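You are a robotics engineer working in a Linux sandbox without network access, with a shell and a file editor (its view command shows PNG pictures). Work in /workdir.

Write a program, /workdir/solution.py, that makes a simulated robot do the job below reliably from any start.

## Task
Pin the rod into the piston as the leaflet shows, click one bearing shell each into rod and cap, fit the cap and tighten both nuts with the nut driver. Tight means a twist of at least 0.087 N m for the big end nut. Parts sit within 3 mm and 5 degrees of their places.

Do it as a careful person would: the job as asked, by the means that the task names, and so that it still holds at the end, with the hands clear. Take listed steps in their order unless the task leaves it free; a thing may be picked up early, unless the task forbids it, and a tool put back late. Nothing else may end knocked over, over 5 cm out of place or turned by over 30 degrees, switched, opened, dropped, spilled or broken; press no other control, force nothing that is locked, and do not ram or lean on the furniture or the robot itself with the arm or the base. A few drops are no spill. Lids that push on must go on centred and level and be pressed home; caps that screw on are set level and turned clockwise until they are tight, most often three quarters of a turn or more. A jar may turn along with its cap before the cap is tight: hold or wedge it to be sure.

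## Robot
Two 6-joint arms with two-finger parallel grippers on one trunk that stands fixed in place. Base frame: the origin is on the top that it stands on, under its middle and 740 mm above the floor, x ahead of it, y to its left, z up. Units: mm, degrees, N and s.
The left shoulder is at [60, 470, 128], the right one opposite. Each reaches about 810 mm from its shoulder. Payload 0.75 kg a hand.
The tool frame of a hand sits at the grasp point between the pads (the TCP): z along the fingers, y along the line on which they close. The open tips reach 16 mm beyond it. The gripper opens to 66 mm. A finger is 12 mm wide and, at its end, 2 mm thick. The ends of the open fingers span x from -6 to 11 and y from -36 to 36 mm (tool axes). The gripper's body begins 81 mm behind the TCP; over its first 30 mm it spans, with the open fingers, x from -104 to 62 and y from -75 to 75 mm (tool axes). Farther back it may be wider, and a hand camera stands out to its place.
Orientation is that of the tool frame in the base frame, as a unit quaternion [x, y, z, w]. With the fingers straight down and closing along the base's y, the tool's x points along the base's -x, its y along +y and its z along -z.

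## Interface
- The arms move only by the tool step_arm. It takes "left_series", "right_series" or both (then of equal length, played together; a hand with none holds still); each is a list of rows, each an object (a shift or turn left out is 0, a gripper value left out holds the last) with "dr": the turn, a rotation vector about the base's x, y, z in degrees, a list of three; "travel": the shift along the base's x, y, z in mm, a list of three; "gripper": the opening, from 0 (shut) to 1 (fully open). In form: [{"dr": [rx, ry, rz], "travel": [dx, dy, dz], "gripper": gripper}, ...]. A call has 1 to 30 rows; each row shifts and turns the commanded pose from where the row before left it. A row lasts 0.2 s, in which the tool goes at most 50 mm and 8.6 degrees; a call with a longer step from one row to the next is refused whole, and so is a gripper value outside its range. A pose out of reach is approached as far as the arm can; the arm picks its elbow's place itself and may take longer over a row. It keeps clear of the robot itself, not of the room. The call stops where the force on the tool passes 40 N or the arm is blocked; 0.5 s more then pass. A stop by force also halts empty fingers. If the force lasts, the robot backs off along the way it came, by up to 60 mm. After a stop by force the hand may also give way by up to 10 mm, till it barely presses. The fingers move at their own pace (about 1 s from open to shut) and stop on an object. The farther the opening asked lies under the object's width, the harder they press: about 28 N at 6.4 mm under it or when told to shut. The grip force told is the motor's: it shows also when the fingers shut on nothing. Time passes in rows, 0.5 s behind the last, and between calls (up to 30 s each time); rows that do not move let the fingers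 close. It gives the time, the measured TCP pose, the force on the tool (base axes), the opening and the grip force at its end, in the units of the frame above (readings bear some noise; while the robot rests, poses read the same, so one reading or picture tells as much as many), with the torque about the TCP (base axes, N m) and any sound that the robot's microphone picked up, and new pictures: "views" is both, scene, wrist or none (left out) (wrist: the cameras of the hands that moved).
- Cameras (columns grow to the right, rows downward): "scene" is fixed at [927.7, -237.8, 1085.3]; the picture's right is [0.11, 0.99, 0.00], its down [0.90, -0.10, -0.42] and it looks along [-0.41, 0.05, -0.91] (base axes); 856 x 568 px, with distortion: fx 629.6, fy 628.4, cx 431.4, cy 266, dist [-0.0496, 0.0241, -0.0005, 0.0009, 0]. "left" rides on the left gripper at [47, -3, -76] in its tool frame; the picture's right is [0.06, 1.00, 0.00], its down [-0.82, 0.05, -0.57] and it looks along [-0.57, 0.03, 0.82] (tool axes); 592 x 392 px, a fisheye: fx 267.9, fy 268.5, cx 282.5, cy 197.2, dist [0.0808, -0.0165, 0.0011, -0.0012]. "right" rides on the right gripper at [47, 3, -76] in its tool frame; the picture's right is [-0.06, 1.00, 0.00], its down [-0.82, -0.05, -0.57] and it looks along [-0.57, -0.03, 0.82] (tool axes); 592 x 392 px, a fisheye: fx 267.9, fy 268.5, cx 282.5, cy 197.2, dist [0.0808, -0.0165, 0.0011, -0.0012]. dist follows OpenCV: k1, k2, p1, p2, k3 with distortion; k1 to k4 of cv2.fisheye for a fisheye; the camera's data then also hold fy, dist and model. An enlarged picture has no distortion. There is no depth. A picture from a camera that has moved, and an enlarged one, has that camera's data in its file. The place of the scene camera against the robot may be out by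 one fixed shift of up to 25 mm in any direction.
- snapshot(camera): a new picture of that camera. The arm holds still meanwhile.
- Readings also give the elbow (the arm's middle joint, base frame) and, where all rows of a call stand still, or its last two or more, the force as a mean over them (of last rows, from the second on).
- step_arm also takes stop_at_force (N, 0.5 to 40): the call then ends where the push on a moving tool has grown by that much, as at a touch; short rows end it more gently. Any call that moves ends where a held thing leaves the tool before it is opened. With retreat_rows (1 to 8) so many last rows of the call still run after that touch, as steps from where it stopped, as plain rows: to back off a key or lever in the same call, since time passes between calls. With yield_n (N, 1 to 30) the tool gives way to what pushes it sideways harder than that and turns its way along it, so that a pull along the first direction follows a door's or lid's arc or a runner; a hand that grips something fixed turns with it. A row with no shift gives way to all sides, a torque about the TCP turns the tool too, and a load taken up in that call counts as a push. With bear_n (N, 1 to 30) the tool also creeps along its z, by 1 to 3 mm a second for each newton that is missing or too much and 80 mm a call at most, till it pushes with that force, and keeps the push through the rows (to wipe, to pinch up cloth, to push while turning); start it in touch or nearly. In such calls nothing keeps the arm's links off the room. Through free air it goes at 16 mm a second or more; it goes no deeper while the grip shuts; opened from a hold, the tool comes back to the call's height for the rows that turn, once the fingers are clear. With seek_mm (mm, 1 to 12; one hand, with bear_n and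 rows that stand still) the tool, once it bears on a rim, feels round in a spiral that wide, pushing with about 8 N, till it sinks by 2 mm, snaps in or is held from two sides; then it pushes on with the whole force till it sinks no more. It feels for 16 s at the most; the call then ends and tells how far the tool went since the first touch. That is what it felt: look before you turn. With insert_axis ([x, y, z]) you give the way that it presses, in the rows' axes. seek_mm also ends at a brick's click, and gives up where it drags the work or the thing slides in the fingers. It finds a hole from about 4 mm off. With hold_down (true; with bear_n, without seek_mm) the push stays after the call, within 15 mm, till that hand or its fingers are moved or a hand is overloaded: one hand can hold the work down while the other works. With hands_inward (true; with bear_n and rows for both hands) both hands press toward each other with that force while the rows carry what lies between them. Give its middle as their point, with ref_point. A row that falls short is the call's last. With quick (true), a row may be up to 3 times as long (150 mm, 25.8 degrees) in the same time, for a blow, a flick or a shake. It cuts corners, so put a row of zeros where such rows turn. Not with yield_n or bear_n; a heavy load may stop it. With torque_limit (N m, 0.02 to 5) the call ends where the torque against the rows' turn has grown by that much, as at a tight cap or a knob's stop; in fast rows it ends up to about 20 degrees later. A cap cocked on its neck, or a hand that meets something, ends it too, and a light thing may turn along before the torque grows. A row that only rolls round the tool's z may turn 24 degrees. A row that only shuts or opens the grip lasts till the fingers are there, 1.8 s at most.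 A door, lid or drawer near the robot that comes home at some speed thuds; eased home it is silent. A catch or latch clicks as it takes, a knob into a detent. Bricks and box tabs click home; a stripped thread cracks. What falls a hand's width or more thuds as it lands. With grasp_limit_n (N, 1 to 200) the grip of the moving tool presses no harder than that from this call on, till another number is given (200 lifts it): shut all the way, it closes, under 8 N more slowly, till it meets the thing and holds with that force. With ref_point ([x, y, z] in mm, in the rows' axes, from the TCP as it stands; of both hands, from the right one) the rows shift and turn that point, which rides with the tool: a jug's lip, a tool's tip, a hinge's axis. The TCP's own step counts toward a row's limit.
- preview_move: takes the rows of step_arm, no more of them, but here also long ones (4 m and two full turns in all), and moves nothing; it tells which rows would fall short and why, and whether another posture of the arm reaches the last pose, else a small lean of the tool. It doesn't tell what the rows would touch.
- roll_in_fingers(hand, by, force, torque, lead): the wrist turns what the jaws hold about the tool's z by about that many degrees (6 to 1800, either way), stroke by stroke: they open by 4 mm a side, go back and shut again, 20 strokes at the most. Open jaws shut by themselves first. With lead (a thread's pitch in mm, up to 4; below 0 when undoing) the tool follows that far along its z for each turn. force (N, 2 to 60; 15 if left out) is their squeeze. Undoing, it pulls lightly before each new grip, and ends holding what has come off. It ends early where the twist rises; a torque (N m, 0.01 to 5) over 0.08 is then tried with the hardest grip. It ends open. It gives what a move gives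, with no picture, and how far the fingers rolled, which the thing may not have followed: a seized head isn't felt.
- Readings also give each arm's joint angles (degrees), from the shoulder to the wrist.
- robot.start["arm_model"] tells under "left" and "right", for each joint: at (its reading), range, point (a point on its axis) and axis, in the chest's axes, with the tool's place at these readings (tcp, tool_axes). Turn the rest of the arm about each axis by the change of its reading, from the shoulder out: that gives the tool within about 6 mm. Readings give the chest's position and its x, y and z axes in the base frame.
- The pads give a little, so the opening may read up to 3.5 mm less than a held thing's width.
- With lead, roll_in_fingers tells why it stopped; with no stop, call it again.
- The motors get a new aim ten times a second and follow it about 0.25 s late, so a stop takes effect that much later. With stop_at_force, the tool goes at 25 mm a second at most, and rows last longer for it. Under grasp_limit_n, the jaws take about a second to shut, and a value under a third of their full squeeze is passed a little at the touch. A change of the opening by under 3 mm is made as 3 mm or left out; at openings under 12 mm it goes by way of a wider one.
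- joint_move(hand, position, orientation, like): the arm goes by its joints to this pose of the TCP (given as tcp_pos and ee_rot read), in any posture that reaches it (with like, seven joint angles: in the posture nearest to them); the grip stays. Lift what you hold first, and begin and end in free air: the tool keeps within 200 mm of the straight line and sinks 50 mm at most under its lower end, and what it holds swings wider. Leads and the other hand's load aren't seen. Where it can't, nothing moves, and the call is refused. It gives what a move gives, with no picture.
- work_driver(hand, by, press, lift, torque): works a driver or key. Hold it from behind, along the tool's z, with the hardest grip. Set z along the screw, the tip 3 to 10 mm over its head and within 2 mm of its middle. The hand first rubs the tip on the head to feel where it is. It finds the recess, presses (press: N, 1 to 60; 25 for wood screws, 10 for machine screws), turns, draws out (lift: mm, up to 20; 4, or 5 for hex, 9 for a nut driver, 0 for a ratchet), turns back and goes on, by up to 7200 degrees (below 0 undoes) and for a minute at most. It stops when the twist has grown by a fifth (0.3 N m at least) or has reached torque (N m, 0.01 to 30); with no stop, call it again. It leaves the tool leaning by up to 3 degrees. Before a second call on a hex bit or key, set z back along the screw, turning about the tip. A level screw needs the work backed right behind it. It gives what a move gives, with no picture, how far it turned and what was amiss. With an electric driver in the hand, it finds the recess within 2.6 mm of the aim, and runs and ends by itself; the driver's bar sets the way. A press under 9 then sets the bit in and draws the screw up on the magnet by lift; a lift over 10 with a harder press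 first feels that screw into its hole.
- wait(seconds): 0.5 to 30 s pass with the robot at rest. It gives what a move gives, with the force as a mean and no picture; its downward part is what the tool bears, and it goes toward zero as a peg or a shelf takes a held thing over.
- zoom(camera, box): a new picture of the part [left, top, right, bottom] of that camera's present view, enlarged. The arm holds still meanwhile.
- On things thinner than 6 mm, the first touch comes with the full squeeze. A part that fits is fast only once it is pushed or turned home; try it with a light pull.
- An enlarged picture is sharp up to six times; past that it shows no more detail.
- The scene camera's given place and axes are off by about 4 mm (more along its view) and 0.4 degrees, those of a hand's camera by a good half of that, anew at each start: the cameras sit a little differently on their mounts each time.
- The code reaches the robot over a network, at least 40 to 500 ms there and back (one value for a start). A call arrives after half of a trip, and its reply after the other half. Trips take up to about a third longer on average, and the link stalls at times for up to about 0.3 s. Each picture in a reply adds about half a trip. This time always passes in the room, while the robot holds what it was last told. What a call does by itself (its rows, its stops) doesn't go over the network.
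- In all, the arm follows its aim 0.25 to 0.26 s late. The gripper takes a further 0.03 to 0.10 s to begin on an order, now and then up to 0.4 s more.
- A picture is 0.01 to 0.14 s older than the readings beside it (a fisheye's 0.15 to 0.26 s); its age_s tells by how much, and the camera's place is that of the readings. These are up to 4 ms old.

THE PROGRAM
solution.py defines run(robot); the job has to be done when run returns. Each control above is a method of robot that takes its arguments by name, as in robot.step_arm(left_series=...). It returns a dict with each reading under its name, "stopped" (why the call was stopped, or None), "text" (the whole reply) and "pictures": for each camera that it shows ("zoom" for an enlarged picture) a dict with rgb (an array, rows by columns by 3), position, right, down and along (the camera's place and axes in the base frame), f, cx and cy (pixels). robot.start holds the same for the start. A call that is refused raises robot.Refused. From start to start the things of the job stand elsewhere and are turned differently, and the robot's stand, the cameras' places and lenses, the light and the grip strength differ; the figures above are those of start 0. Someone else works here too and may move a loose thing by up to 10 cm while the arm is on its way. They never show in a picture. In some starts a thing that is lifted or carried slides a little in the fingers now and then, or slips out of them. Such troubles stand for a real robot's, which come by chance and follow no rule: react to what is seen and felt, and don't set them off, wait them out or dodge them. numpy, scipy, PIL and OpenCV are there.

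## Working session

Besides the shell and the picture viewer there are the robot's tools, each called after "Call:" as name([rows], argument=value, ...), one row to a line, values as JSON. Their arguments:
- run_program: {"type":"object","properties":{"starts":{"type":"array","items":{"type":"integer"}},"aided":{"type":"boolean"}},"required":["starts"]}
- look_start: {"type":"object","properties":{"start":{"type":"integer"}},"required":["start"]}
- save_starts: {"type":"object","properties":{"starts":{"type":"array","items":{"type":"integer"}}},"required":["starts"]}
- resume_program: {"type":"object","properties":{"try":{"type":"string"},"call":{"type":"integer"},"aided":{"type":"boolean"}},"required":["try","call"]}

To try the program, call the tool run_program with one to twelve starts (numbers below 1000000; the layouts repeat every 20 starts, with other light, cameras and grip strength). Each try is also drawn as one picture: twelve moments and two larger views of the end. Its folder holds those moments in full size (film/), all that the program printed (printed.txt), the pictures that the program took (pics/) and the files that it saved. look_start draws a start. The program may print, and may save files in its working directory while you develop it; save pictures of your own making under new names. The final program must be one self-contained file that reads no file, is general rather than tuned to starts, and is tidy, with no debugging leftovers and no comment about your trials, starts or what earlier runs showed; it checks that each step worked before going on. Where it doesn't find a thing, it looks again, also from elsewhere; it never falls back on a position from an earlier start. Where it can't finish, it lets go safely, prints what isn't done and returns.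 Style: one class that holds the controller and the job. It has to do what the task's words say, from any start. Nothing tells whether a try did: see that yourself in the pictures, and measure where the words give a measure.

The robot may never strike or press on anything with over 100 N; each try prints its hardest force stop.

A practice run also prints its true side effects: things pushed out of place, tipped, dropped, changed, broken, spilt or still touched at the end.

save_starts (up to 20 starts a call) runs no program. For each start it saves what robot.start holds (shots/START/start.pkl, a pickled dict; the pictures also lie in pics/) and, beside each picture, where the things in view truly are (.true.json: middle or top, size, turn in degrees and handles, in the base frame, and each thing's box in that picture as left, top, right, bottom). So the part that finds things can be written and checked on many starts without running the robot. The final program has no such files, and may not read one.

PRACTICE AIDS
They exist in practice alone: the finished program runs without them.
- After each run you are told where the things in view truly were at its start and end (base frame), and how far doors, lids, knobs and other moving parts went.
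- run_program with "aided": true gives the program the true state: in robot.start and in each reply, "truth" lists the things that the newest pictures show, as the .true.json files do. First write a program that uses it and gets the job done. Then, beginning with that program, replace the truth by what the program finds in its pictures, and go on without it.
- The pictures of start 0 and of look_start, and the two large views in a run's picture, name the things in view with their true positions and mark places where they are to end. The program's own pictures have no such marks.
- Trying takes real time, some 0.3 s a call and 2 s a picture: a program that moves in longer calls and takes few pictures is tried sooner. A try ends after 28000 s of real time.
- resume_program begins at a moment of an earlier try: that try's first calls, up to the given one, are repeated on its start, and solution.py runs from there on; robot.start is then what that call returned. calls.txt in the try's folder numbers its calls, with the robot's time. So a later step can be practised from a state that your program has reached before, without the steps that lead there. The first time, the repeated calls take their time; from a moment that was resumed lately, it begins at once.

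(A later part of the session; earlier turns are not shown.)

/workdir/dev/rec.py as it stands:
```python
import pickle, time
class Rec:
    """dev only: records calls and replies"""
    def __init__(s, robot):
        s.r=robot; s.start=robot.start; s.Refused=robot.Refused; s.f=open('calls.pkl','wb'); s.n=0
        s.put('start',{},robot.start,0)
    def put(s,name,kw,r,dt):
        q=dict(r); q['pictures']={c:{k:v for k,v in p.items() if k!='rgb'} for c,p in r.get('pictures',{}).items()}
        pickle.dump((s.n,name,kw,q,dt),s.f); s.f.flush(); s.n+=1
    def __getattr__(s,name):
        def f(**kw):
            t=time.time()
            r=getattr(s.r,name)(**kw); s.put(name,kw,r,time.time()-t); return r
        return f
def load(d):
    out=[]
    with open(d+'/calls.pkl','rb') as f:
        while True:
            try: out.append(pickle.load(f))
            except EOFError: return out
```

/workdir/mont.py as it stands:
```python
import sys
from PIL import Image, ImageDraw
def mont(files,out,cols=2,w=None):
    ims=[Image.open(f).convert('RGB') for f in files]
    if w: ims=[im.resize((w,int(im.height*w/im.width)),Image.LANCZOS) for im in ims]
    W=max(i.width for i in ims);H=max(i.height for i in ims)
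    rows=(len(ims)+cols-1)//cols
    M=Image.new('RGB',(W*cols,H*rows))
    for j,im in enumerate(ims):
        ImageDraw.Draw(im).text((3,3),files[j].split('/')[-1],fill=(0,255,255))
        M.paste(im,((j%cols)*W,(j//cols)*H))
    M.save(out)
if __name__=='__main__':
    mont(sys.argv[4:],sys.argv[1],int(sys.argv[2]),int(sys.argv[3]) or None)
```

```bash
cd /workdir; sed -n 1,430p src/f_steps.py
```

```text
    # ------------------------------------------------------------ taking and handing on

    def grip_costs(self, side, name, grip, places, way):
        """How awkward each grip is with the thing at each of the places, and shifted along its way from there."""
        poses = (np.array(places)[:, None] @ grip.poses).reshape(-1, 4, 4)
        cost = np.tile(grip.costs, len(places))
        for T, gap, want, weight in ((poses, grip.gap, 3, 1), (backed(poses, 40), grip.gap, 7, 0.6),
                                     *((pose(shift) @ poses, grip.width, 5, 0.6) for shift in way)):
            near = cost < 60
            cost[near] += weight * self.strain(side, T[near], round(gap), [name], want)
            cost[~near] += 20
        return cost.reshape(len(places), -1)

    def grasp(self, side, name, grip, T, sink=0):
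        """Comes up to a thing, looks at it and shuts the fingers on it, after they have sunk by so much onto the ground.

        T is the tool's pose in the thing's frame.
        """
        self.travel(side, backed(self.where(name) @ T, 40), gap=grip.gap)
        if not self.holder(name):
            self.orient(side)
        self.expect(name, self.look([side], [name]) or self.look([side, "scene"], [name]))
        self.arms[side].grip = grip
        self.move(side, backed(self.where(name) @ T, 16))
        self.look([side], [name])
        goal = self.where(name) @ T
        if grip.gap - grip.width < 10:
            self.settle(side, backed(goal, 11), goal[:3, 2], 0.8)
            self.move(side, backed(goal, 6))
        reached = self.settle(side, goal, goal[:3, 2], 0.8) < 3
        if sink:
            self.move(side, pose(-sink * Z) @ goal, 0 * Z)
        if not reached or not max(grip.width - 4.3, 0.45 * grip.width) < self.fingers(side, 0) < grip.width + 2:
            self.arms[side].snags.append(self.posture(side, goal))
            self.unsettle(name, spread(1.5, 2))
            raise Unfinished(f"the fingers missed the {name}")
        pads = pose(PAD - grip.depth * Z)
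        slip = twist_of(inv(goal @ pads) @ self.things[side].pose @ pads) * [1, 0, 1, 0.5, 1, 0]
        held = inv(T @ pads @ pose(*slip.reshape(2, 3)) @ inv(pads))
        self.put(name, held, between_pads(held), side)
        self.reweigh(side)

    def expect(self, name, seen):
        """Breaks a step off if a thing was not seen where it should be."""
        if not seen:
            self.miss_thing(name, "is not where it should be")

    def reweigh(self, side):
        """Notes that the arm will sag differently now that it has taken or left a thing."""
        arm = self.arms[side]
        arm.friction_doubt = arm.friction_doubt + FRICTION_DOUBT

    def loosened(self, name):
        """Notes that a held thing may have shifted between the pads."""
        self.unsettle(name, between_pads(self.things[name].pose))

    def let_go(self, name, doubt, place=None, parent=None):
        """Lets go of a thing, which stays where it is or settles at a place on its new parent."""
        side = self.holder(name)
        if place is None:
            place = inv(self.where(parent)) @ self.where(name)
        self.put(name, place, doubt, parent)
        self.draw_back(side)

    def draw_back(self, side):
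        """Opens the fingers and backs away along them."""
        self.bear(side)
        self.fingers(side, self.arms[side].grip.gap)
        self.arms[side].grip = None
        self.reweigh(side)
        self.move(side, backed(self.things[side].pose, 35))

    def tool_for(self, name, T):
        """The pose of the tool that brings a held thing to this pose."""
        return T @ inv(self.where(name)) @ self.things[self.holder(name)].pose

    def hand_over(self, name, aim):
        """Passes a thing in the air to the other hand, which takes it by a grip that suits the aim."""
        giver, dice, lean = self.holder(name), np.random.default_rng(0), self.handling[name].lean
        taker, grip, held = aim.side, aim.grip, inv(self.things[name].pose)
        costs = aim.costs + clash(self.arms[giver].grip, held[None], grip, grip.poses)[0]
        first, tilt, second = dice.uniform(0, (360, lean, 360), (20000, 3)).T
        places = spin(2, first) @ spin(1, tilt) @ spin(2, second)
        places[:, :3, 3] = dice.uniform((300, -200, 140), (580, 200, 480), (len(places), 3))
        places = self.arms[giver].base @ places
        places = places[joint_room(self.posture(giver, places @ held)) > 5]
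        room = clearance(places, self.body(name), self.surroundings(giver, [taker]), 40)
        own, choices = short_of(room, 40, 6) + places[:, 2, 3] / 100 + short_of(places[:, 0, 3], -130, 40), []
        for k in np.argsort(costs)[:30]:
            if choices and costs[k] + 4 > min(choice[0] for choice in choices):
                break
            ends = [(giver, places @ held), (taker, places @ grip.poses[k]), (taker, backed(places @ grip.poses[k], 40))]
            postures = np.array([self.posture(side, T) for side, T in ends])
            cost = short_of(joint_room(postures), 25, 10).sum(0) + self.effort(giver, ends[0][1], self.arms[giver].posture)
            cost += self.effort(taker, ends[1][1], aim.postures[k]) / 2 + own
            good = np.argsort(cost)[:150]
            cost = costs[k] + cost[good] + sum(self.strain(side, T[good], 66, [name], 20) for side, T in ends)
            choices += [(c + self.crowding(taker, *postures[:, n]), k, places[n]) for c, n in sorted(zip(cost, good))[:10]]
        _, k, place = min(choices, key=lambda choice: choice[0])
        self.travel(giver, place @ held, margin=25)
        self.bear(giver)
        self.grasp(taker, name, grip, grip.poses[k])
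        self.draw_back(giver)
        self.park(giver)
        self.expect(name, self.look([taker], [name]) or self.look([taker, "scene"], [name]))

    def crowding(self, side, others, *postures):
        """How near an arm in these postures comes to the other arm in its posture, the two hands apart."""
        arm, boxes = self.arms[side], self.arm_boxes(OTHER[side], others)
        room = np.minimum(arm_clearance(side, np.array(postures) + arm.offsets, arm.base, obstacles(boxes), 40),
                          clearance(self.true_pose(side, np.array(postures)), hand_body(66), obstacles(boxes[:2]), 40))
        return short_of(room, 40, 10).sum()

    def free_spots(self, name, rest):
        """Poses in which a held thing could be put down on the board, and how awkward each is."""
        side, dice = self.holder(name), np.random.default_rng(0)
        held = only(self.arms[side].grip, inv(self.things[name].pose)[None], [0.0])
        spots = spin(2, dice.uniform(0, 360, 40000)) @ rest
        spots[:, :3, 3] += dice.uniform((-130, -300, BOARD_TOP), (70, 300, BOARD_TOP), (len(spots), 3))
        spots = spots[joint_room(self.posture(side, spots @ held.poses[0])) > 6]
        body = bundled(box_points(self.models[name].boxes, 18), 0.0)
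        cost = short_of(clearance(spots, body, self.surroundings(side, (OTHER[side], "ground")), 20), 20, 4)
        spots, cost = spots[cost < 8][:1500], cost[cost < 8][:1500]
        cost += self.grip_costs(side, name, held, spots, [25 * Z])[:, 0]
        cost += self.effort(side, spots @ held.poses[0], self.arms[side].posture)
        good = np.argsort(cost)[:500]
        return spots[good], cost[good]

    def put_down(self, name, spot, rest):
        """Lowers a held thing onto the board and lets go of it."""
        side = self.holder(name)
        self.travel(side, self.tool_for(name, pose(25 * Z) @ spot))
        if name not in self.lost:
            self.look([side], [name])
        for height in (7, -1):
            self.advance(name, pose(height * Z) @ spot, -Z)
        place = flattened(self.where(name) @ inv(rest)) @ pose(BOARD_TOP * Z) @ rest
        self.let_go(name, in_world(spread((1, 1, 0.3), (0.3, 0.3, 2)), spot), place)

    def lay_aside(self, name):
        """Puts a held thing on a free spot of the board, turned as it is."""
        rest = pose(turn=turn_of(self.where(name)))
        rest[2, 3] = -apply(rest, box_points(self.models[name].boxes, 999))[:, 2].min()
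        spots = self.free_spots(name, rest)[0]
        self.check(len(spots), f"there is no place to lay the {name} down")
        self.put_down(name, spots[0], rest)

    def stand(self, name, rest, aims):
        """Puts a held thing on the board where it is easy to take again by the grip of one of the aims."""
        spots, cost = self.free_spots(name, rest)
        retaking = []
        for aim in aims:
            costs = aim.costs + grounded(aim.grip, rest)
            few = np.argsort(costs)[:8]
            grip = only(aim.grip, aim.grip.poses[few], aim.costs[few])
            retaking.append(self.grip_costs(aim.side, name, grip, spots, [25 * Z]) + (aim.side != self.holder(name))
                            + self.effort(aim.side, spots[:, None] @ grip.poses, aim.postures[few]))
        cost += np.concatenate(retaking, 1).min(1)
        self.check(len(cost) and cost.min() < 90, f"there is no place to stand the {name}")
        self.put_down(name, spots[cost.argmin()], rest)

    def lift(self, name, way):
        """Lifts a thing that the fingers have just taken by these shifts, and sees how they hold it."""
        side = self.holder(name)
        start = self.things[side].pose
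        self.move(side, pose(5 * unit(way[0])) @ start, 0 * Z)
        for shift in way:
            self.glide(side, pose(shift) @ start, 14)
        self.loosened(name)
        self.expect(name, self.look([side], [name]) or self.look([side, "scene"], [name]))

    def effort(self, side, poses, postures):
        """How far an arm has to go from poses to postures, as a cost; a wrist that must swing round counts the most."""
        moves = self.posture(side, poses.reshape(-1, 4, 4)).reshape(*poses.shape[:-2], 6) - postures
        return np.linalg.norm(moves * LEVERS, axis=-1) / 500 + short_of(150, np.abs(moves).max(-1), 30)

    def endings(self, name, kinds, places, before):
        """Aims: for each hand and kind of grip, what it costs at least to bring a thing to one of the places, and how."""
        out = []
        for side, grip in kinds:
            costs = self.grip_costs(side, name, grip, places, before)
            best = costs.argmin(0)
            out.append(Record(side=side, grip=grip, costs=costs.min(0), best=best,
                              postures=self.posture(side, np.array(places)[best] @ grip.poses)))
        return out

    def regrips(self, name, side, grip, aims):
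        """The ways from a hand's grip to the grips of the aims, by a rest on the board or from hand to hand."""
        rests = self.handling[name].rests
        for rest in rests:
            retaking = min((aim.costs + grounded(aim.grip, rest)).min() for aim in aims)
            yield Record(costs=grounded(grip, rest) + retaking + 12, go=functools.partial(self.stand, name, rest, aims))
        for aim in aims:
            few = np.argsort(aim.costs)[:40]
            few = few[aim.costs[few] < LIMIT]
            if not rests and aim.side != side and len(few):
                yield Record(costs=(aim.costs[few] + clash(grip, grip.poses, aim.grip, aim.grip.poses[few])).min(1) + 7,
                             go=functools.partial(self.hand_over, name, aim))

    def relayed(self, name, aims):
        """Aims that are one change of grip away from the given ones."""
        out = []
        for side, grip in itertools.product(SIDES, self.handling[name].relays):
            ways = [way.costs for way in self.regrips(name, side, grip, aims)]
            if ways:
                out.append(Record(side=side, grip=grip, costs=grip.costs + np.min(ways, 0),
                                  postures=np.tile(PARKING[side], (len(grip.poses), 1))))
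        return out

    def choose(self, name, lift, places, before):
        """The easiest way to get a thing to one of the places: which hand takes it how, and what comes next.

        The shifts of lift lead it off its place, those of before off the new one.
        """
        how, holder, here = self.handling[name], self.holder(name), self.where(name)
        aims = self.endings(name, itertools.product(SIDES, how.finals), places, before)
        if holder:
            relays = [(holder, only(self.arms[holder].grip, inv(self.things[name].pose)[None], np.zeros(1)))]
            direct = self.endings(name, relays * relays[0][1].final, places, before)
        else:
            relays, direct = itertools.product(SIDES, how.relays), aims

        def taking(side, grip):
            return np.zeros(1) if holder else self.grip_costs(side, name, grip, [here], lift)[0]

        plans = [Record(side=aim.side, grip=aim.grip, go=None, best=aim.best, costs=aim.costs + taking(aim.side, aim.grip)
                        + self.effort(aim.side, here @ aim.grip.poses, aim.postures)) for aim in direct]
        starts = []
        for side, grip in relays:
            costs = taking(side, grip)
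            few = np.argsort(costs)[:40]
            few = few[costs[few] < LIMIT]
            starts += [(side, only(grip, grip.poses[few], costs[few]))] * bool(len(few))
        for depth, enough in enumerate((7, 22)):
            if starts and not any(plan.costs.min() < enough for plan in plans):
                aims = self.relayed(name, aims) if depth else aims
                plans += [Record(side=side, grip=grip, go=way.go, costs=grip.costs + way.costs)
                          for side, grip in starts for way in self.regrips(name, side, grip, aims) if aims]
        plan = min(plans, key=lambda plan: plan.costs.min(), default=None)
        return plan if plan and plan.costs.min() < LIMIT else None

    def fetch(self, name, lift, places, before):
        """Gets a thing into a hand that can bring it to one of the places; returns the hand and the place's number."""
        for _ in range(7):
            self.locate(name)
            if self.on_ground(name):
                lift = [25 * Z]
            plan = self.choose(name, lift, places, before)
            if self.eases(name, plan, places, before):
                continue
            self.check(plan, f"no hand can bring the {name} to its place")
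            k = plan.costs.argmin()
            self.park(OTHER[plan.side])
            if not self.holder(name):
                self.grasp(plan.side, name, plan.grip, plan.grip.poses[k])
                self.lift(name, lift)
            if plan.go is None:
                return plan.side, plan.best[k]
            plan.go()
        raise Unfinished(f"the {name} does not come to lie right in a hand")

    def eases(self, name, plan, places, before):
        """Moves a part for which there is no good plan, if that can be done with more ease; tells whether so."""
        limit = plan.costs.min() - 12 if plan else LIMIT
        if self.holder(name):
            if not plan:
                self.lay_aside(name)
            return not plan
        if name in NUTS:
            return self.on_ground(name) and limit > 14 and self.shift_nut(name, places, before, limit)
        return (not plan or self.on_ground(name) and limit > 20) and self.take_askew(name, limit - 8 * bool(plan))

    def on_ground(self, name):
        """Whether a part lies on the bare board or table."""
        corners = self.corners(name)
        return not self.holder(name) and not self.at_home(name) and corners[:, 2].min() < ground_at(corners.mean(0)) + 6

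    def sift(self, side, name, gap, angles, poses_for, costs_of):
        """Improves random rows of angles for a grip in a tight place; returns the least cost, the hand and that row."""
        dice = np.random.default_rng(0)
        room = joint_room(self.posture(side, poses_for(angles)), JOINT_ENDS)
        angles = angles[np.argsort(room < 0, kind="stable")[:2500]]
        for jitter in (6, 3, 1.5, 0):
            poses = poses_for(angles)
            cost = costs_of(angles) + sum(self.strain(side, T, gap, [name], 3, 400, JOINT_ENDS)
                                          for T in (pose(2 * Z) @ poses, backed(poses, 40)))
            angles = np.repeat(angles[np.argsort(cost)[:20]], 40, 0) + dice.normal(0, jitter, (800, 4)) * [1, 1, 1, 0]
        return cost.min(), side, angles[:1]

    def shift_nut(self, name, places, before, limit):
        """Moves a nut from a tight place to an open one, if a slanted grip costs less than the limit; tells whether so."""
        dice, here, middle, gap = np.random.default_rng(0), self.where(name), self.corners(name).mean(0), 17
        place = np.r_[middle[:2], ground_at(middle)]
        angles = np.c_[dice.uniform((0, 0, -28), (360, 62, 28), (40000, 3)), dice.choice((0, 180), 40000)]
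        cost, side, angles = min(self.sift(side, name, gap, angles, functools.partial(slanted_poses, place, gap),
                                           lambda rows: short_of(15, np.abs(rows[:, 2]), 5)) for side in SIDES)
        if cost < limit:
            self.park(OTHER[side])
            grip = Record(width=11.5, gap=gap, depth=1.5, final=False)
            self.grasp(side, name, grip, inv(here) @ slanted_poses(place, gap, angles)[0], sink=2.5)
            self.lost.add(name)
            self.glide(side, backed(self.things[side].pose, 30), 8, 0 * Z)
            aims = self.endings(name, itertools.product(SIDES, self.handling[name].finals), places, before)
            self.stand(name, pose(-place) @ here, aims + self.relayed(name, aims))
        return cost < limit

    def skewed_grip(self, side, name, grip):
        """The cost of the best grip of a kind that is turned off its usual poses, the hand, the grip and its pose when shut."""
        dice, here, gap = np.random.default_rng(0), self.where(name), min(grip.gap + 12, 66)
        own = obstacles([(here, self.models[name].boxes)])

        def poses_for(angles):
            return skewed_poses(here @ grip.poses[angles[:, 3].astype(int)], grip.depth, angles)

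        def costs_of(angles):
            poses = poses_for(angles)
            return (np.square(angles[:, :3] / (12, 45, 6)).sum(1) + short_of(clearance(poses, hand_body(gap), own, 3), 3, 0.8)
                    + self.strain(side, pose(25 * Z) @ poses, round(grip.width), [name], 3, 400, JOINT_ENDS))

        angles = np.c_[dice.normal(0, (20, 50, 6), (40000, 3)), dice.integers(len(grip.poses), size=40000)]
        cost, side, angles = self.sift(side, name, gap, angles, poses_for, costs_of)
        grip, shut = Record(**dict(vars(grip), gap=gap, final=False)), inv(here) @ poses_for(angles * [0, 1, 0, 1])[0]
        return Record(cost=cost + grip.costs.min(), side=side, grip=grip, open=inv(here) @ poses_for(angles)[0], shut=shut)

    def take_askew(self, name, limit):
        """Takes a part with the fingers askew, so that it turns square to them as they shut, if that costs under the limit."""
        kinds = [grip for grip in self.handling[name].relays if grip.width > 5]
        best = min((self.skewed_grip(side, name, grip) for side in SIDES for grip in kinds), key=lambda choice: choice.cost)
        if best.cost < limit:
            self.park(OTHER[best.side])
            self.grasp(best.side, name, best.grip, best.open)
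            self.put(name, inv(best.shut), between_pads(inv(best.shut), 2.5), best.side)
            self.lift(name, [25 * Z])
        return best.cost < limit

    def locate(self, name):
        """Finds a part that is not where it was, or whose place is known only roughly."""
        if name not in self.lost:
            return
        if self.holder(name) and not self.find_in_hand(name):
            self.lay_aside(name)
        found = (self.holder(name) or name in self.things and not self.on_ground(name) and self.look_under(name)
                 or any(self.inspect(name, place) for place in apart(self.likely_places(name), 8)))
        self.check(found, f"the {name} is not to be found")
        self.lost.discard(name)

    def look_under(self, name):
        """Looks for a part where it was last, and in what it may have sunk into from there."""
        last, corners = self.where(name), self.corners(name)
        drops = np.arange(0, min(corners[:, 2].min(), 65), 5)
        corners = np.r_[corners + 12 * Z, corners - (drops[-1] + 10) * Z]
        side = self.look_over(corners.mean(0), 110)
        views = [self.view(camera, corners) for camera in (side, "scene") if camera]
        return self.rediscover(views, name, [pose(-drop * Z) @ last for drop in drops],
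                               functools.partial(in_world, spread((1.5, 1.5, 2.5), 3)), least=0.68)

    def inspect(self, name, place):
        """Looks from close by for a part that lies near a place."""
        distance, reach, size = (80, 16, 30) if name in NUTS else (140, 85, 125)
        place = np.r_[place[:2], ground_at(place)]
        box = place + box_points(np.array([(-size, size, -size, size, 0, size / 2)]), 999)
        cameras = filter(None, (self.look_over(place + 5 * Z, distance), "scene"))
        return any(self.search(self.view(camera, box), name, place, reach) for camera in cameras)

    def likely_places(self, name):
        """Where a part may lie: under where it was, where the scene camera shows something, and then all over the table."""
        if name in self.things:
            yield self.corners(name).mean(0)
        for side in SIDES:
            self.park(side)
        view, others = self.view("scene"), [other for other in PARTS if other != name and other in self.things]
        if name in NUTS:
            yield from self.nut_spots(view, set(others) & set(NUTS))[:3]
        else:
            known = [*map(self.corners, others), *self.backdrop.parts]
            yield from [place for _, place in changed_spots(view.picture, self.backdrop.picture, self.where("scene camera"), known)[:4]]
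        for y, x in itertools.product((-85, 85, -255, 255, -425, 425), (-40, 120, -200)):
            if name in NUTS:
                side = self.look_over(np.array([x, y, BOARD_TOP + 5]), 190)
                yield from self.nut_spots(self.view(side), set(others) & set(NUTS))[:2] if side else ()
            else:
                yield np.array([x, y, 0])

    def sits(self, name, places, shift, turn):
        """Whether a part that no hand holds lies so near one of these places."""
        self.locate(name)
        return not self.holder(name) and self.near(name, places, shift, turn)

    def attach(self, name, parent):
        """Notes that a part which has been found by itself sits on another."""
        if self.things[name].parent != parent:
            self.put(name, inv(self.where(parent)) @ self.where(name), spread(0.5, 1), parent)

    def bring(self, name, T, way, points, tolerance=0.5):
        """Settles a held thing at a pose, so that these points of it lie true across the way."""
        return self.settle(self.holder(name), self.tool_for(name, T), way, tolerance, apply(self.things[name].pose, points))

    def advance(self, name, T, way, force=0):
        """Moves a held thing straight on to a pose; returns how far it stayed behind along the way."""
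        self.move(self.holder(name), self.tool_for(name, T), force * way)
        return (T - self.where(name))[:3, 3] @ way

    def feed(self, name, places, way, forces):
        """Moves a held thing on through these poses, pushing harder where it sticks; tells whether it came through."""
        forces = list(forces)
        for T in places:
            while self.advance(name, T, way, forces[0]) > 1.9:
                del forces[0]
                if not forces:
                    return False
        return True

    def handier(self, costs, poses):
        """The hand and the pose that cost least, given the costs of the poses for each hand; parks the other hand."""
        side = min(SIDES, key=lambda side: costs[side].min() + 2 * (norm(self.arms[side].posture - PARKING[side]) < 5))
        self.park(OTHER[side])
        return side, poses[costs[side].argmin()]

    def point_at(self, name, point, tilts):
        """Brings the shut fingertips of the handier arm over a point of a thing; returns the arm and its pose on the thing."""
        poses = pokes(apply(self.where(name), point), -Z, tilts, range(0, 360, 15)).poses
        side, T = self.handier({side: self.strain(side, pose(4 * Z) @ poses, 0, want=4)
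                                + self.strain(side, pose(25 * Z) @ poses, 0, want=12) for side in SIDES}, poses)
        self.travel(side, pose(25 * Z) @ T, gap=0)
        return side, inv(self.where(name)) @ T
```

```bash
cd /workdir; ls runs/064_start23/ | grep -E "look_0(69|70)" ; grep -n -A40 "=== STEP starting the nut" runs/064_start23/log.txt | sed -n 1,140p | cut -c1-220 | grep -vE "^\S+\s+(move|wait)" | head -120; sed -n 187,210p src/g_leaflet.py
```

```text
look_0694_left.jpg
look_0697_left.jpg
look_0699_scene.jpg
look_0700_left.jpg
look_0700_left_re.jpg
look_0704_left.jpg
look_0704_scene.jpg
look_0706_scene.jpg
look_0707_left_re.jpg
        for _ in range(6):
            self.rattle_rod(0.7)
            self.look([side, "scene"], ["cap", "rod"])
            self.move(side, self.tool_for("cap", above(STUD_TOP + 8)))
            self.look([side], ["cap", "rod"])
            self.bring("cap", above(STUD_TOP + 2), -Z, holes, 0.45)
            self.advance("cap", above(STUD_TOP - 5), -Z)
            self.loosened("cap")
            if self.look([side, "scene"], ["cap", "rod"]) and height() < STUD_TOP - 2.5:
                break
            self.advance("cap", above(STUD_TOP + 8), Z)
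            self.loosened("cap")
        else:
            raise Unfinished("the cap does not go over the studs")
        self.feed("cap", [above(height) for height in (20, 14, 8, 1)], -Z, (0, 2, 4))
        self.let_go("cap", spread((0.3, 0.3, 2), (1, 0.5, 0.5)), seats[k], "rod")
        self.expect("cap", self.look([side, "scene"], ["cap", "rod"]))
        self.check(height() < 2.5, "the cap does not sit on the rod")

    def stud(self, end, height=0):
        """The frame on the stud at the rod's end towards y (end 1) or away from it (-1), so far above the split face."""
        T = self.where("rod")
        return T @ spin(2, 180 * (T[0, 0] < 0)) @ pose((0, end * STUD_Y, height))
```

```bash
cd /workdir; cat dev/dv.py | head -150
```

```text
"""dev wrapper: logging, checkpoints, overlays"""
import pickle, time, os, glob
from tools import *
from rec import Rec
import core
np.set_printoptions(precision=2,suppress=True,linewidth=200)
def describe(T):
    z=T[:3,2]; return 'tilt %.0f head %.0f'%(np.degrees(np.arccos(np.clip(-z[2],-1,1))),np.degrees(np.arctan2(z[1],z[0])))+' x '+str(T[:3,0])+' at '+str(T[:3,3].round(0))
class Dev(PistonJob):
    overlays=True; time_limit=2300
    def log(s,*a):
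        with open('log.txt','a') as f: print(f'[{s.robot.n-1} t{getattr(s,"t",0):.0f}]',*a,file=f)
    def take_in(s,r):
        s.t=r['t']; s.reply=r
        if s.t>s.time_limit: s.log('TIME LIMIT'); raise TimeoutError('dev time limit')
        for l in r.get('text','').split('\n'):
            if any(w in l for w in ('sound','click','thud','crack','heard')): s.log('SOUND',l,repr(r.get('heard')))
        if r.get('stopped'): s.log('STOP',r['stopped'])
        return super().take_in(r)
    def match(s,*a,**o):
        s.last_fit=super().match(*a,**o); return s.last_fit
    def draw(s,views,names,marks,f=None,tag=''):
        th={n:Record(**vars(t)) for n,t in s.things.items()}
        if f:
            for n in f.poses: th[n].pose=f.poses[n]
        for v in views:
            order=[*names,*marks]; order+=[n for n in th if th[n].shape is not None and n not in order]
            B=[(th[n].shape if n in (*names,*marks) else blind(th[n].shape),world_pose(th,n)) for n in order]
            im=np.concatenate([v.picture['rgb'],overlay(v.picture,world_pose(th,v.carrier),B,1,6)],1)
            Image.fromarray(im).save(f'look_{s.robot.n-1:04d}_{v.carrier.split()[0]}{tag}.jpg',quality=88)
    def recognise(s,views,names,marks=('board',),**o):
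        t=time.process_time(); ok=super().recognise(views,names,marks,**o); f=s.last_fit
        s.log('look',' '.join(v.carrier.split()[0] for v in views),'ok' if not ok and f.share>0.6 else 'FAIL',' '.join(f'{n}:{a:.2f}/{b}' for n,(a,b) in f.match.items()),f'{time.process_time()-t:.1f}s')
        for k,n in enumerate(f.poses):
            if n!='scene camera' and np.abs(f.twists[6*k:6*k+6]).max()>0.6: s.log('     ',n,f.twists[6*k:6*k+6])
        if s.overlays: s.draw(views,names,marks,f)
        return ok
    def rediscover(s,views,name,*a,**o):
        t=time.process_time(); b=s.things.get(name); ok=super().rediscover(views,name,*a,**o)
        s.log('rediscover',name,ok,twist_of(inv(b.pose)@s.things[name].pose) if ok and b else '',f'{time.process_time()-t:.1f}s')
        if s.overlays and s.things.get(name): s.draw(views,[name],('board',),None,'_re')
        return ok
    def settle(s,side,goal,*a,**o):
        n=s.robot.n; m=super().settle(side,goal,*a,**o); s.log('settle',side,f'{m:.2f} in {s.robot.n-n}'); return m
    def fingers(s,side,gap,*a,**o):
        g=super().fingers(side,gap,*a,**o); s.log('fingers',side,gap,'->',g,'force',s.reply[side+'_gripper_force']); return g
    def move(s,side,goal,push=None):
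        a=s.arms[side]; aim=s.posture(side,goal); moves=aim-a.posture
        r=super().move(side,goal,push)
        if push is not None and np.any(push): s.log('   push',push,'miss',s.miss(side,goal,PAD),'at',apply(s.things[side].pose,PAD),'F',r[side+'_ft_force'])
        with open('moves.pkl','ab') as f: pickle.dump(dict(n=s.robot.n-1,side=side,aim=aim,moves=moves,push=push,cmd=posture_for(side,a.command),q=a.posture,bias=a.bias,play=a.play,held=[n for n in PARTS if n in s.things and s.holder(n)==side]),f)
        return r
    def choose(s,name,*a,**o):
        t=time.process_time(); c=super().choose(name,*a,**o)
        if c is None: s.log('choose',name,'NONE 0.0',f'{time.process_time()-t:.1f}s'); return c
        s.log('choose',name,c.side[0]+(c.go.func.__name__[0] if c.go else 'd'),round(float(c.costs.min()),1),c.grip.width,describe(s.where(name)@c.grip.poses[c.costs.argmin()]),f'{time.process_time()-t:.1f}s'); return c
    def advance(s,name,T,way,*a,**o):
        r=super().advance(name,T,way,*a,**o); s.log('advance',name,'to',T[:3,3],'short %.1f'%r,'off',twist_of(inv(T)@s.where(name))); return r
    def travel(s,side,goal,*a,**o):
        t=time.process_time(); n=s.robot.n; super().travel(side,goal,*a,**o); s.log('travel',side,describe(s.things[side].pose),f'{time.process_time()-t:.1f}s')
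    def save(s,tag):
        d={k:v for k,v in vars(s).items() if k not in('robot','reply','models','last_fit','handling')}
        pickle.dump(d,open(f'ck_{tag}.pkl','wb')); s.log('checkpoint',tag)
    done=0; stop_at=99
    def steps(s):
        for k,(text,step) in enumerate(super().steps()):
            if s.done<=k<s.stop_at: s.log('=== STEP',k,text); yield text,step
    def attempt(s,step,tries):
        def logged():
            try: return step()
            except Exception as e:
                import traceback; s.log('TROUBLE',repr(e),' < '.join(f'{f.name}:{f.lineno}' for f in traceback.extract_tb(e.__traceback__)[::-1][:5])); raise
        r=super().attempt(logged,tries)
        if not r and step!=s.withdraw: s.done+=1; s.save(f's{s.done}')
        return r
    def offset(s,name,T):
        o=super().offset(name,T)
        if norm(o[1])<15 and norm(o[0])<30: s.log('   offset',name,o.ravel())
        return o
    def rod_offset(s): o=super().rod_offset(); s.log('   rod offset',o); return o
    def stroke(s,side,centre,T,angle,*a):
        g=super().stroke(side,centre,T,angle,*a); s.log('stroke',angle,'gap',g); return g
    def widest_arc(s,*a):
        r=super().widest_arc(*a); s.log('arc',r[0],describe(r[1]),r[2]); return r
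    def follow_board(s):
        b=s.arms['left'].base; super().follow_board(); s.log('follow_board',twist_of(b@inv(s.arms['left'].base)))
    def inspect(s,name,place):
        s.log('inspect',name,np.round(place)); return super().inspect(name,place)
    def shift_nut(s,name,*a):
        s.log('shift',name,s.where(name)[:3,3]); r=super().shift_nut(name,*a); s.log('shifted',r,s.where(name)[:3,3]); return r
    def sift(s,side,name,gap,angles,poses_for,costs_of):
        t=time.process_time(); r=super().sift(side,name,gap,angles,poses_for,costs_of); T=poses_for(r[2])[0]; s.log('sift',name,side,gap,'%.1f'%r[0],r[2][0].round(),describe(T),s.posture(side,T).round(),f'{time.process_time()-t:.1f}s'); return r
    def locate(s,name):
        l=name in s.lost; super().locate(name)
        if l: s.log('located',name,twist_of(s.where(name)))
    def off(s,side,goal): return twist_of(inv(goal)@s.things[side].pose)
    def shot(s,camera,points=None,tag=''):
        v=s.view(camera,points); Image.fromarray(v.picture['rgb']).save(f'shot_{s.robot.n-1:04d}_{camera}{tag}.jpg',quality=90); return v
def begin(robot,ck=None):
    robot=Rec(robot); J=Dev(robot)
    if ck:
        d=pickle.load(open(ck,'rb')); vars(J).update(d)
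        robot.n=int([l for l in open(os.path.dirname(ck)+'/log.txt') if l.strip().endswith('checkpoint '+os.path.basename(ck)[3:-4])][0][1:].split()[0])+1
        for a in J.arms.values():
            if np.shape(getattr(a,'friction_doubt',0))!=(12,12): a.friction_doubt=FRICTION_DOUBT; a.bias=a.bias*0; a.play=a.play*0
        for n in J.things:
            if n in J.models: J.things[n].shape=J.models[n].shape
    return J
```

```bash
cd /workdir; awk '/=== STEP 9/{f=1} f' runs/064_start23/log.txt | cut -c1-210 | head -75; python mont.py pics/m.png 2 800 runs/064_start23/look_0697_left.jpg runs/064_start23/look_0700_left_re.jpg runs/064_start23/look_0704_left.jpg runs/064_start23/look_0704_scene.jpg runs/064_start23/look_0707_left_re.jpg runs/064_start23/look_0694_left.jpg
```

```text
[1496 t1783] === STEP 9 starting the nut 2
[1496 t1783] === STEP 10 tightening the nut 1
[1496 t1783] === STEP 11 tightening the nut 2
[1496 t1783] === STEP 12 putting the driver back
[1497 t1790] travel left tilt 49 head 33 x [-0.55 -0.35 -0.76] at [-18. 169.  43.] 0.1s
[1499 t1791] look left ok nut 1:0.85/132 board:1.00/9 0.1s
[1500 t1792] advance nut 1 to [ -4.82 170.92  22.23] short -6.9 off [ 7.42  3.7  -6.67  0.19 -1.8   0.06]
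[1501 t1793] advance nut 1 to [ -4.82 170.92  14.23] short 1.3 off [ 1.12  0.74  1.36 -0.19 -0.86  0.12]
[1503 t1795] fingers left 18 -> 18.2 force 0.0
[1505 t1801] travel left tilt 10 head -16 x [-0.9   0.4  -0.17] at [-214.  327.  332.] 0.0s
```

```bash
cd /workdir; awk '/=== STEP 8/{f=1} f' runs/064_start23/log.txt | cut -c1-230 | head -70
```

```text
[668 t925] === STEP 8 starting the nut 1
[668 t925] inspect nut 1 [-134.  196.   20.]
[669 t933] travel right tilt 10 head 24 x [-0.89 -0.41 -0.17] at [-252. -386.  337.] 0.1s
[670 t937] travel left tilt 18 head -40 x [-0.51 -0.86  0.05] at [-167.  196.  108.] 0.0s
[672 t938] look left ok piston:0.55/30 driver:0.74/26 board:0.92/390 0.0s
[672 t938]       left [ 0.39  0.76 -0.21  0.14  0.03 -0.14]
[673 t938] rediscover nut 1 True [ -1.01   3.93   0.02   0.    -0.04 -28.33] 0.4s
[673 t938] located nut 1 [-134.51  200.43   15.02    0.     -0.04  -28.33]
[673 t938] choose nut 1 ld 4.1 10 tilt 44 head -118 x [ 0.34  0.63 -0.69] at [-131.  207.   34.] 0.1s
[675 t948] travel left tilt 44 head -118 x [ 0.34  0.63 -0.7 ] at [-119.  231.   63.] 0.0s
[677 t949] look left ok piston:0.48/10 board:0.75/197 0.4s
[679 t951] look left ok nut 1:1.00/177 board:0.76/19 0.1s
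[679 t951]       nut 1 [ 0.7   0.3  -0.05 -0.07  0.01  0.68]
[682 t953] look left ok nut 1:1.00/180 board:0.67/14 0.1s
[686 t958] settle left 0.73 in 4
[688 t960] settle left 0.25 in 1
[689 t961] fingers left 0 -> 9.2 force 32.5
[694 t965] look left ok nut 1:0.94/150 board:1.00/10 0.1s
[694 t965] arc left tilt 44 head 1 x [-0.72  0.   -0.7 ] at [-8. -0. 19.] 80.0
[695 t972] travel left tilt 44 head -12 x [-0.7   0.15 -0.69] at [ -6.  32. 229.] 0.1s
[697 t973] look left FAIL rod:0.85/194 nut 1:0.25/31 cap:0.88/341 board:0.92/122 0.6s
[697 t973]       nut 1 [ 0.01  0.07 -0.86  0.02  0.04  0.01]
[699 t973] look scene ok board:0.95/1319 0.0s
[699 t973] follow_board [-0.07 -0.17 -0.   -0.   -0.   -0.01]
[700 t973] rediscover nut 1 True [  0.1  -10.97   2.06   9.33   0.53   0.18] 0.7s
[700 t973]    offset nut 1 [  0.11 -11.     2.05   9.34   0.53   0.19]
[700 t973]    offset cap [ 0.26 -0.04 -0.11  0.02  0.01 -0.04]
[700 t973] look left FAIL rod:0.84/191 nut 1:0.55/22 cap:0.88/339 board:0.83/109 0.5s
[700 t973]       nut 1 [-0.33 -0.25 -0.13  0.01  0.48 -0.85]
[704 t979] look left scene FAIL rod:0.38/154 nut 1:0.44/79 cap:0.20/141 board:0.30/312 1.4s
[704 t979]       nut 1 [ 0.03 -2.26 -0.17  0.65  0.47  0.11]
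[704 t979]       rod [-1.33  1.62  0.05  0.18  0.17  0.27]
[706 t979] look scene ok board:0.94/1317 0.0s
[706 t979] follow_board [-2.33  2.11 -0.   -0.    0.    0.27]
[707 t979] rediscover nut 1 True [ 0.16 -3.04 -0.93 26.75  0.02  0.81] 0.7s
[707 t979] TROUBLE Unfinished('the nut 1 has moved') check:1148 < look:1427 < look_at_stud:2401 < start_nut:2422 < logged:70
[711 t985] look scene ok board:0.94/1311 0.0s
[711 t985] follow_board [-0.17  0.11 -0.    0.    0.    0.02]
[712 t985] choose nut 1 ld 3.7 10 tilt 54 head -11 x [-0.58  0.13 -0.81] at [-13.  35. 216.] 0.0s
[712 t985] arc left tilt 80 head -45 x [-0.11  0.13 -0.99] at [-20.  20.   2.] 55.0
[713 t991] STOP stopped in row 16 (left hand): the held thing left the tool; the commanded pose is now the measured one
[713 t991] TROUBLE Unfinished('the nut 1 slipped out of the fingers') miss_thing:1152 < take_in:1143 < take_in:19 < play:1490 < follow:1528
[716 t995] fingers left 18 -> 17.9 force 0.2
[719 t1001] travel left tilt 11 head -14 x [-0.9   0.38 -0.2 ] at [-244.  325.  337.] 0.0s
[721 t1001] look scene ok board:0.94/1405 0.0s
[721 t1001] follow_board [-22.17   0.59  -0.     0.     0.     1.23]
[723 t1007] travel left tilt 44 head -81 x [-0.95 -0.28  0.12] at [-123.   43.  251.] 0.0s
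[725 t1008] look left ok piston:0.51/73 board:0.93/594 0.0s
[727 t1008] rediscover nut 1 False  1.4s
[727 t1008] inspect nut 1 [-79. -29. 188.]
[728 t1015] travel left tilt 45 head -81 x [-0.95 -0.28  0.12] at [-112.   29.   87.] 0.1s
[730 t1016] look left ok piston:0.58/143 board:0.87/603 0.0s
[731 t1016] rediscover nut 1 False  0.6s
[732 t1016] rediscover nut 1 False  0.2s
[733 t1022] travel left tilt 12 head -17 x [-0.89  0.4  -0.2 ] at [-214.  328.  338.] 0.0s
[734 t1022] inspect nut 1 [-48.  84.  15.]
[735 t1028] travel left tilt 34 head -89 x [-0.98 -0.16  0.1 ] at [-73. 132.  98.] 0.0s
[737 t1029] look left ok piston:0.56/54 board:0.85/525 0.0s
[738 t1029] rediscover nut 1 False  0.6s
[739 t1029] rediscover nut 1 False  0.2s
[740 t1033] travel left tilt 54 head -88 x [-0.98 -0.14  0.14] at [-106.   69.  147.] 0.0s
[742 t1035] look left ok piston:0.58/89 board:0.91/672 0.0s
[742 t1035]       left [ 0.34 -0.73 -0.3  -0.12 -0.08 -0.16]
[744 t1041] travel left tilt 12 head -17 x [-0.9  0.4 -0.2] at [-214.  329.  339.] 0.0s
[745 t1046] travel right tilt 39 head 38 x [ 0.71 -0.69  0.11] at [  63. -205.  182.] 0.0s
[747 t1048] look right ok piston:0.87/41 driver:0.90/26 board:0.91/676 0.0s
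[749 t1055] travel right tilt 10 head 23 x [-0.9  -0.39 -0.18] at [-236. -382.  338.] 0.0s
[750 t1058] travel left tilt 51 head -117 x [-0.93  0.35  0.14] at [-184.   75.  154.] 0.0s
[752 t1059] look left ok piston:0.61/87 board:0.88/532 0.0s
[752 t1059]       left [-0.04 -0.81 -0.17 -0.12 -0.13 -0.12]
```

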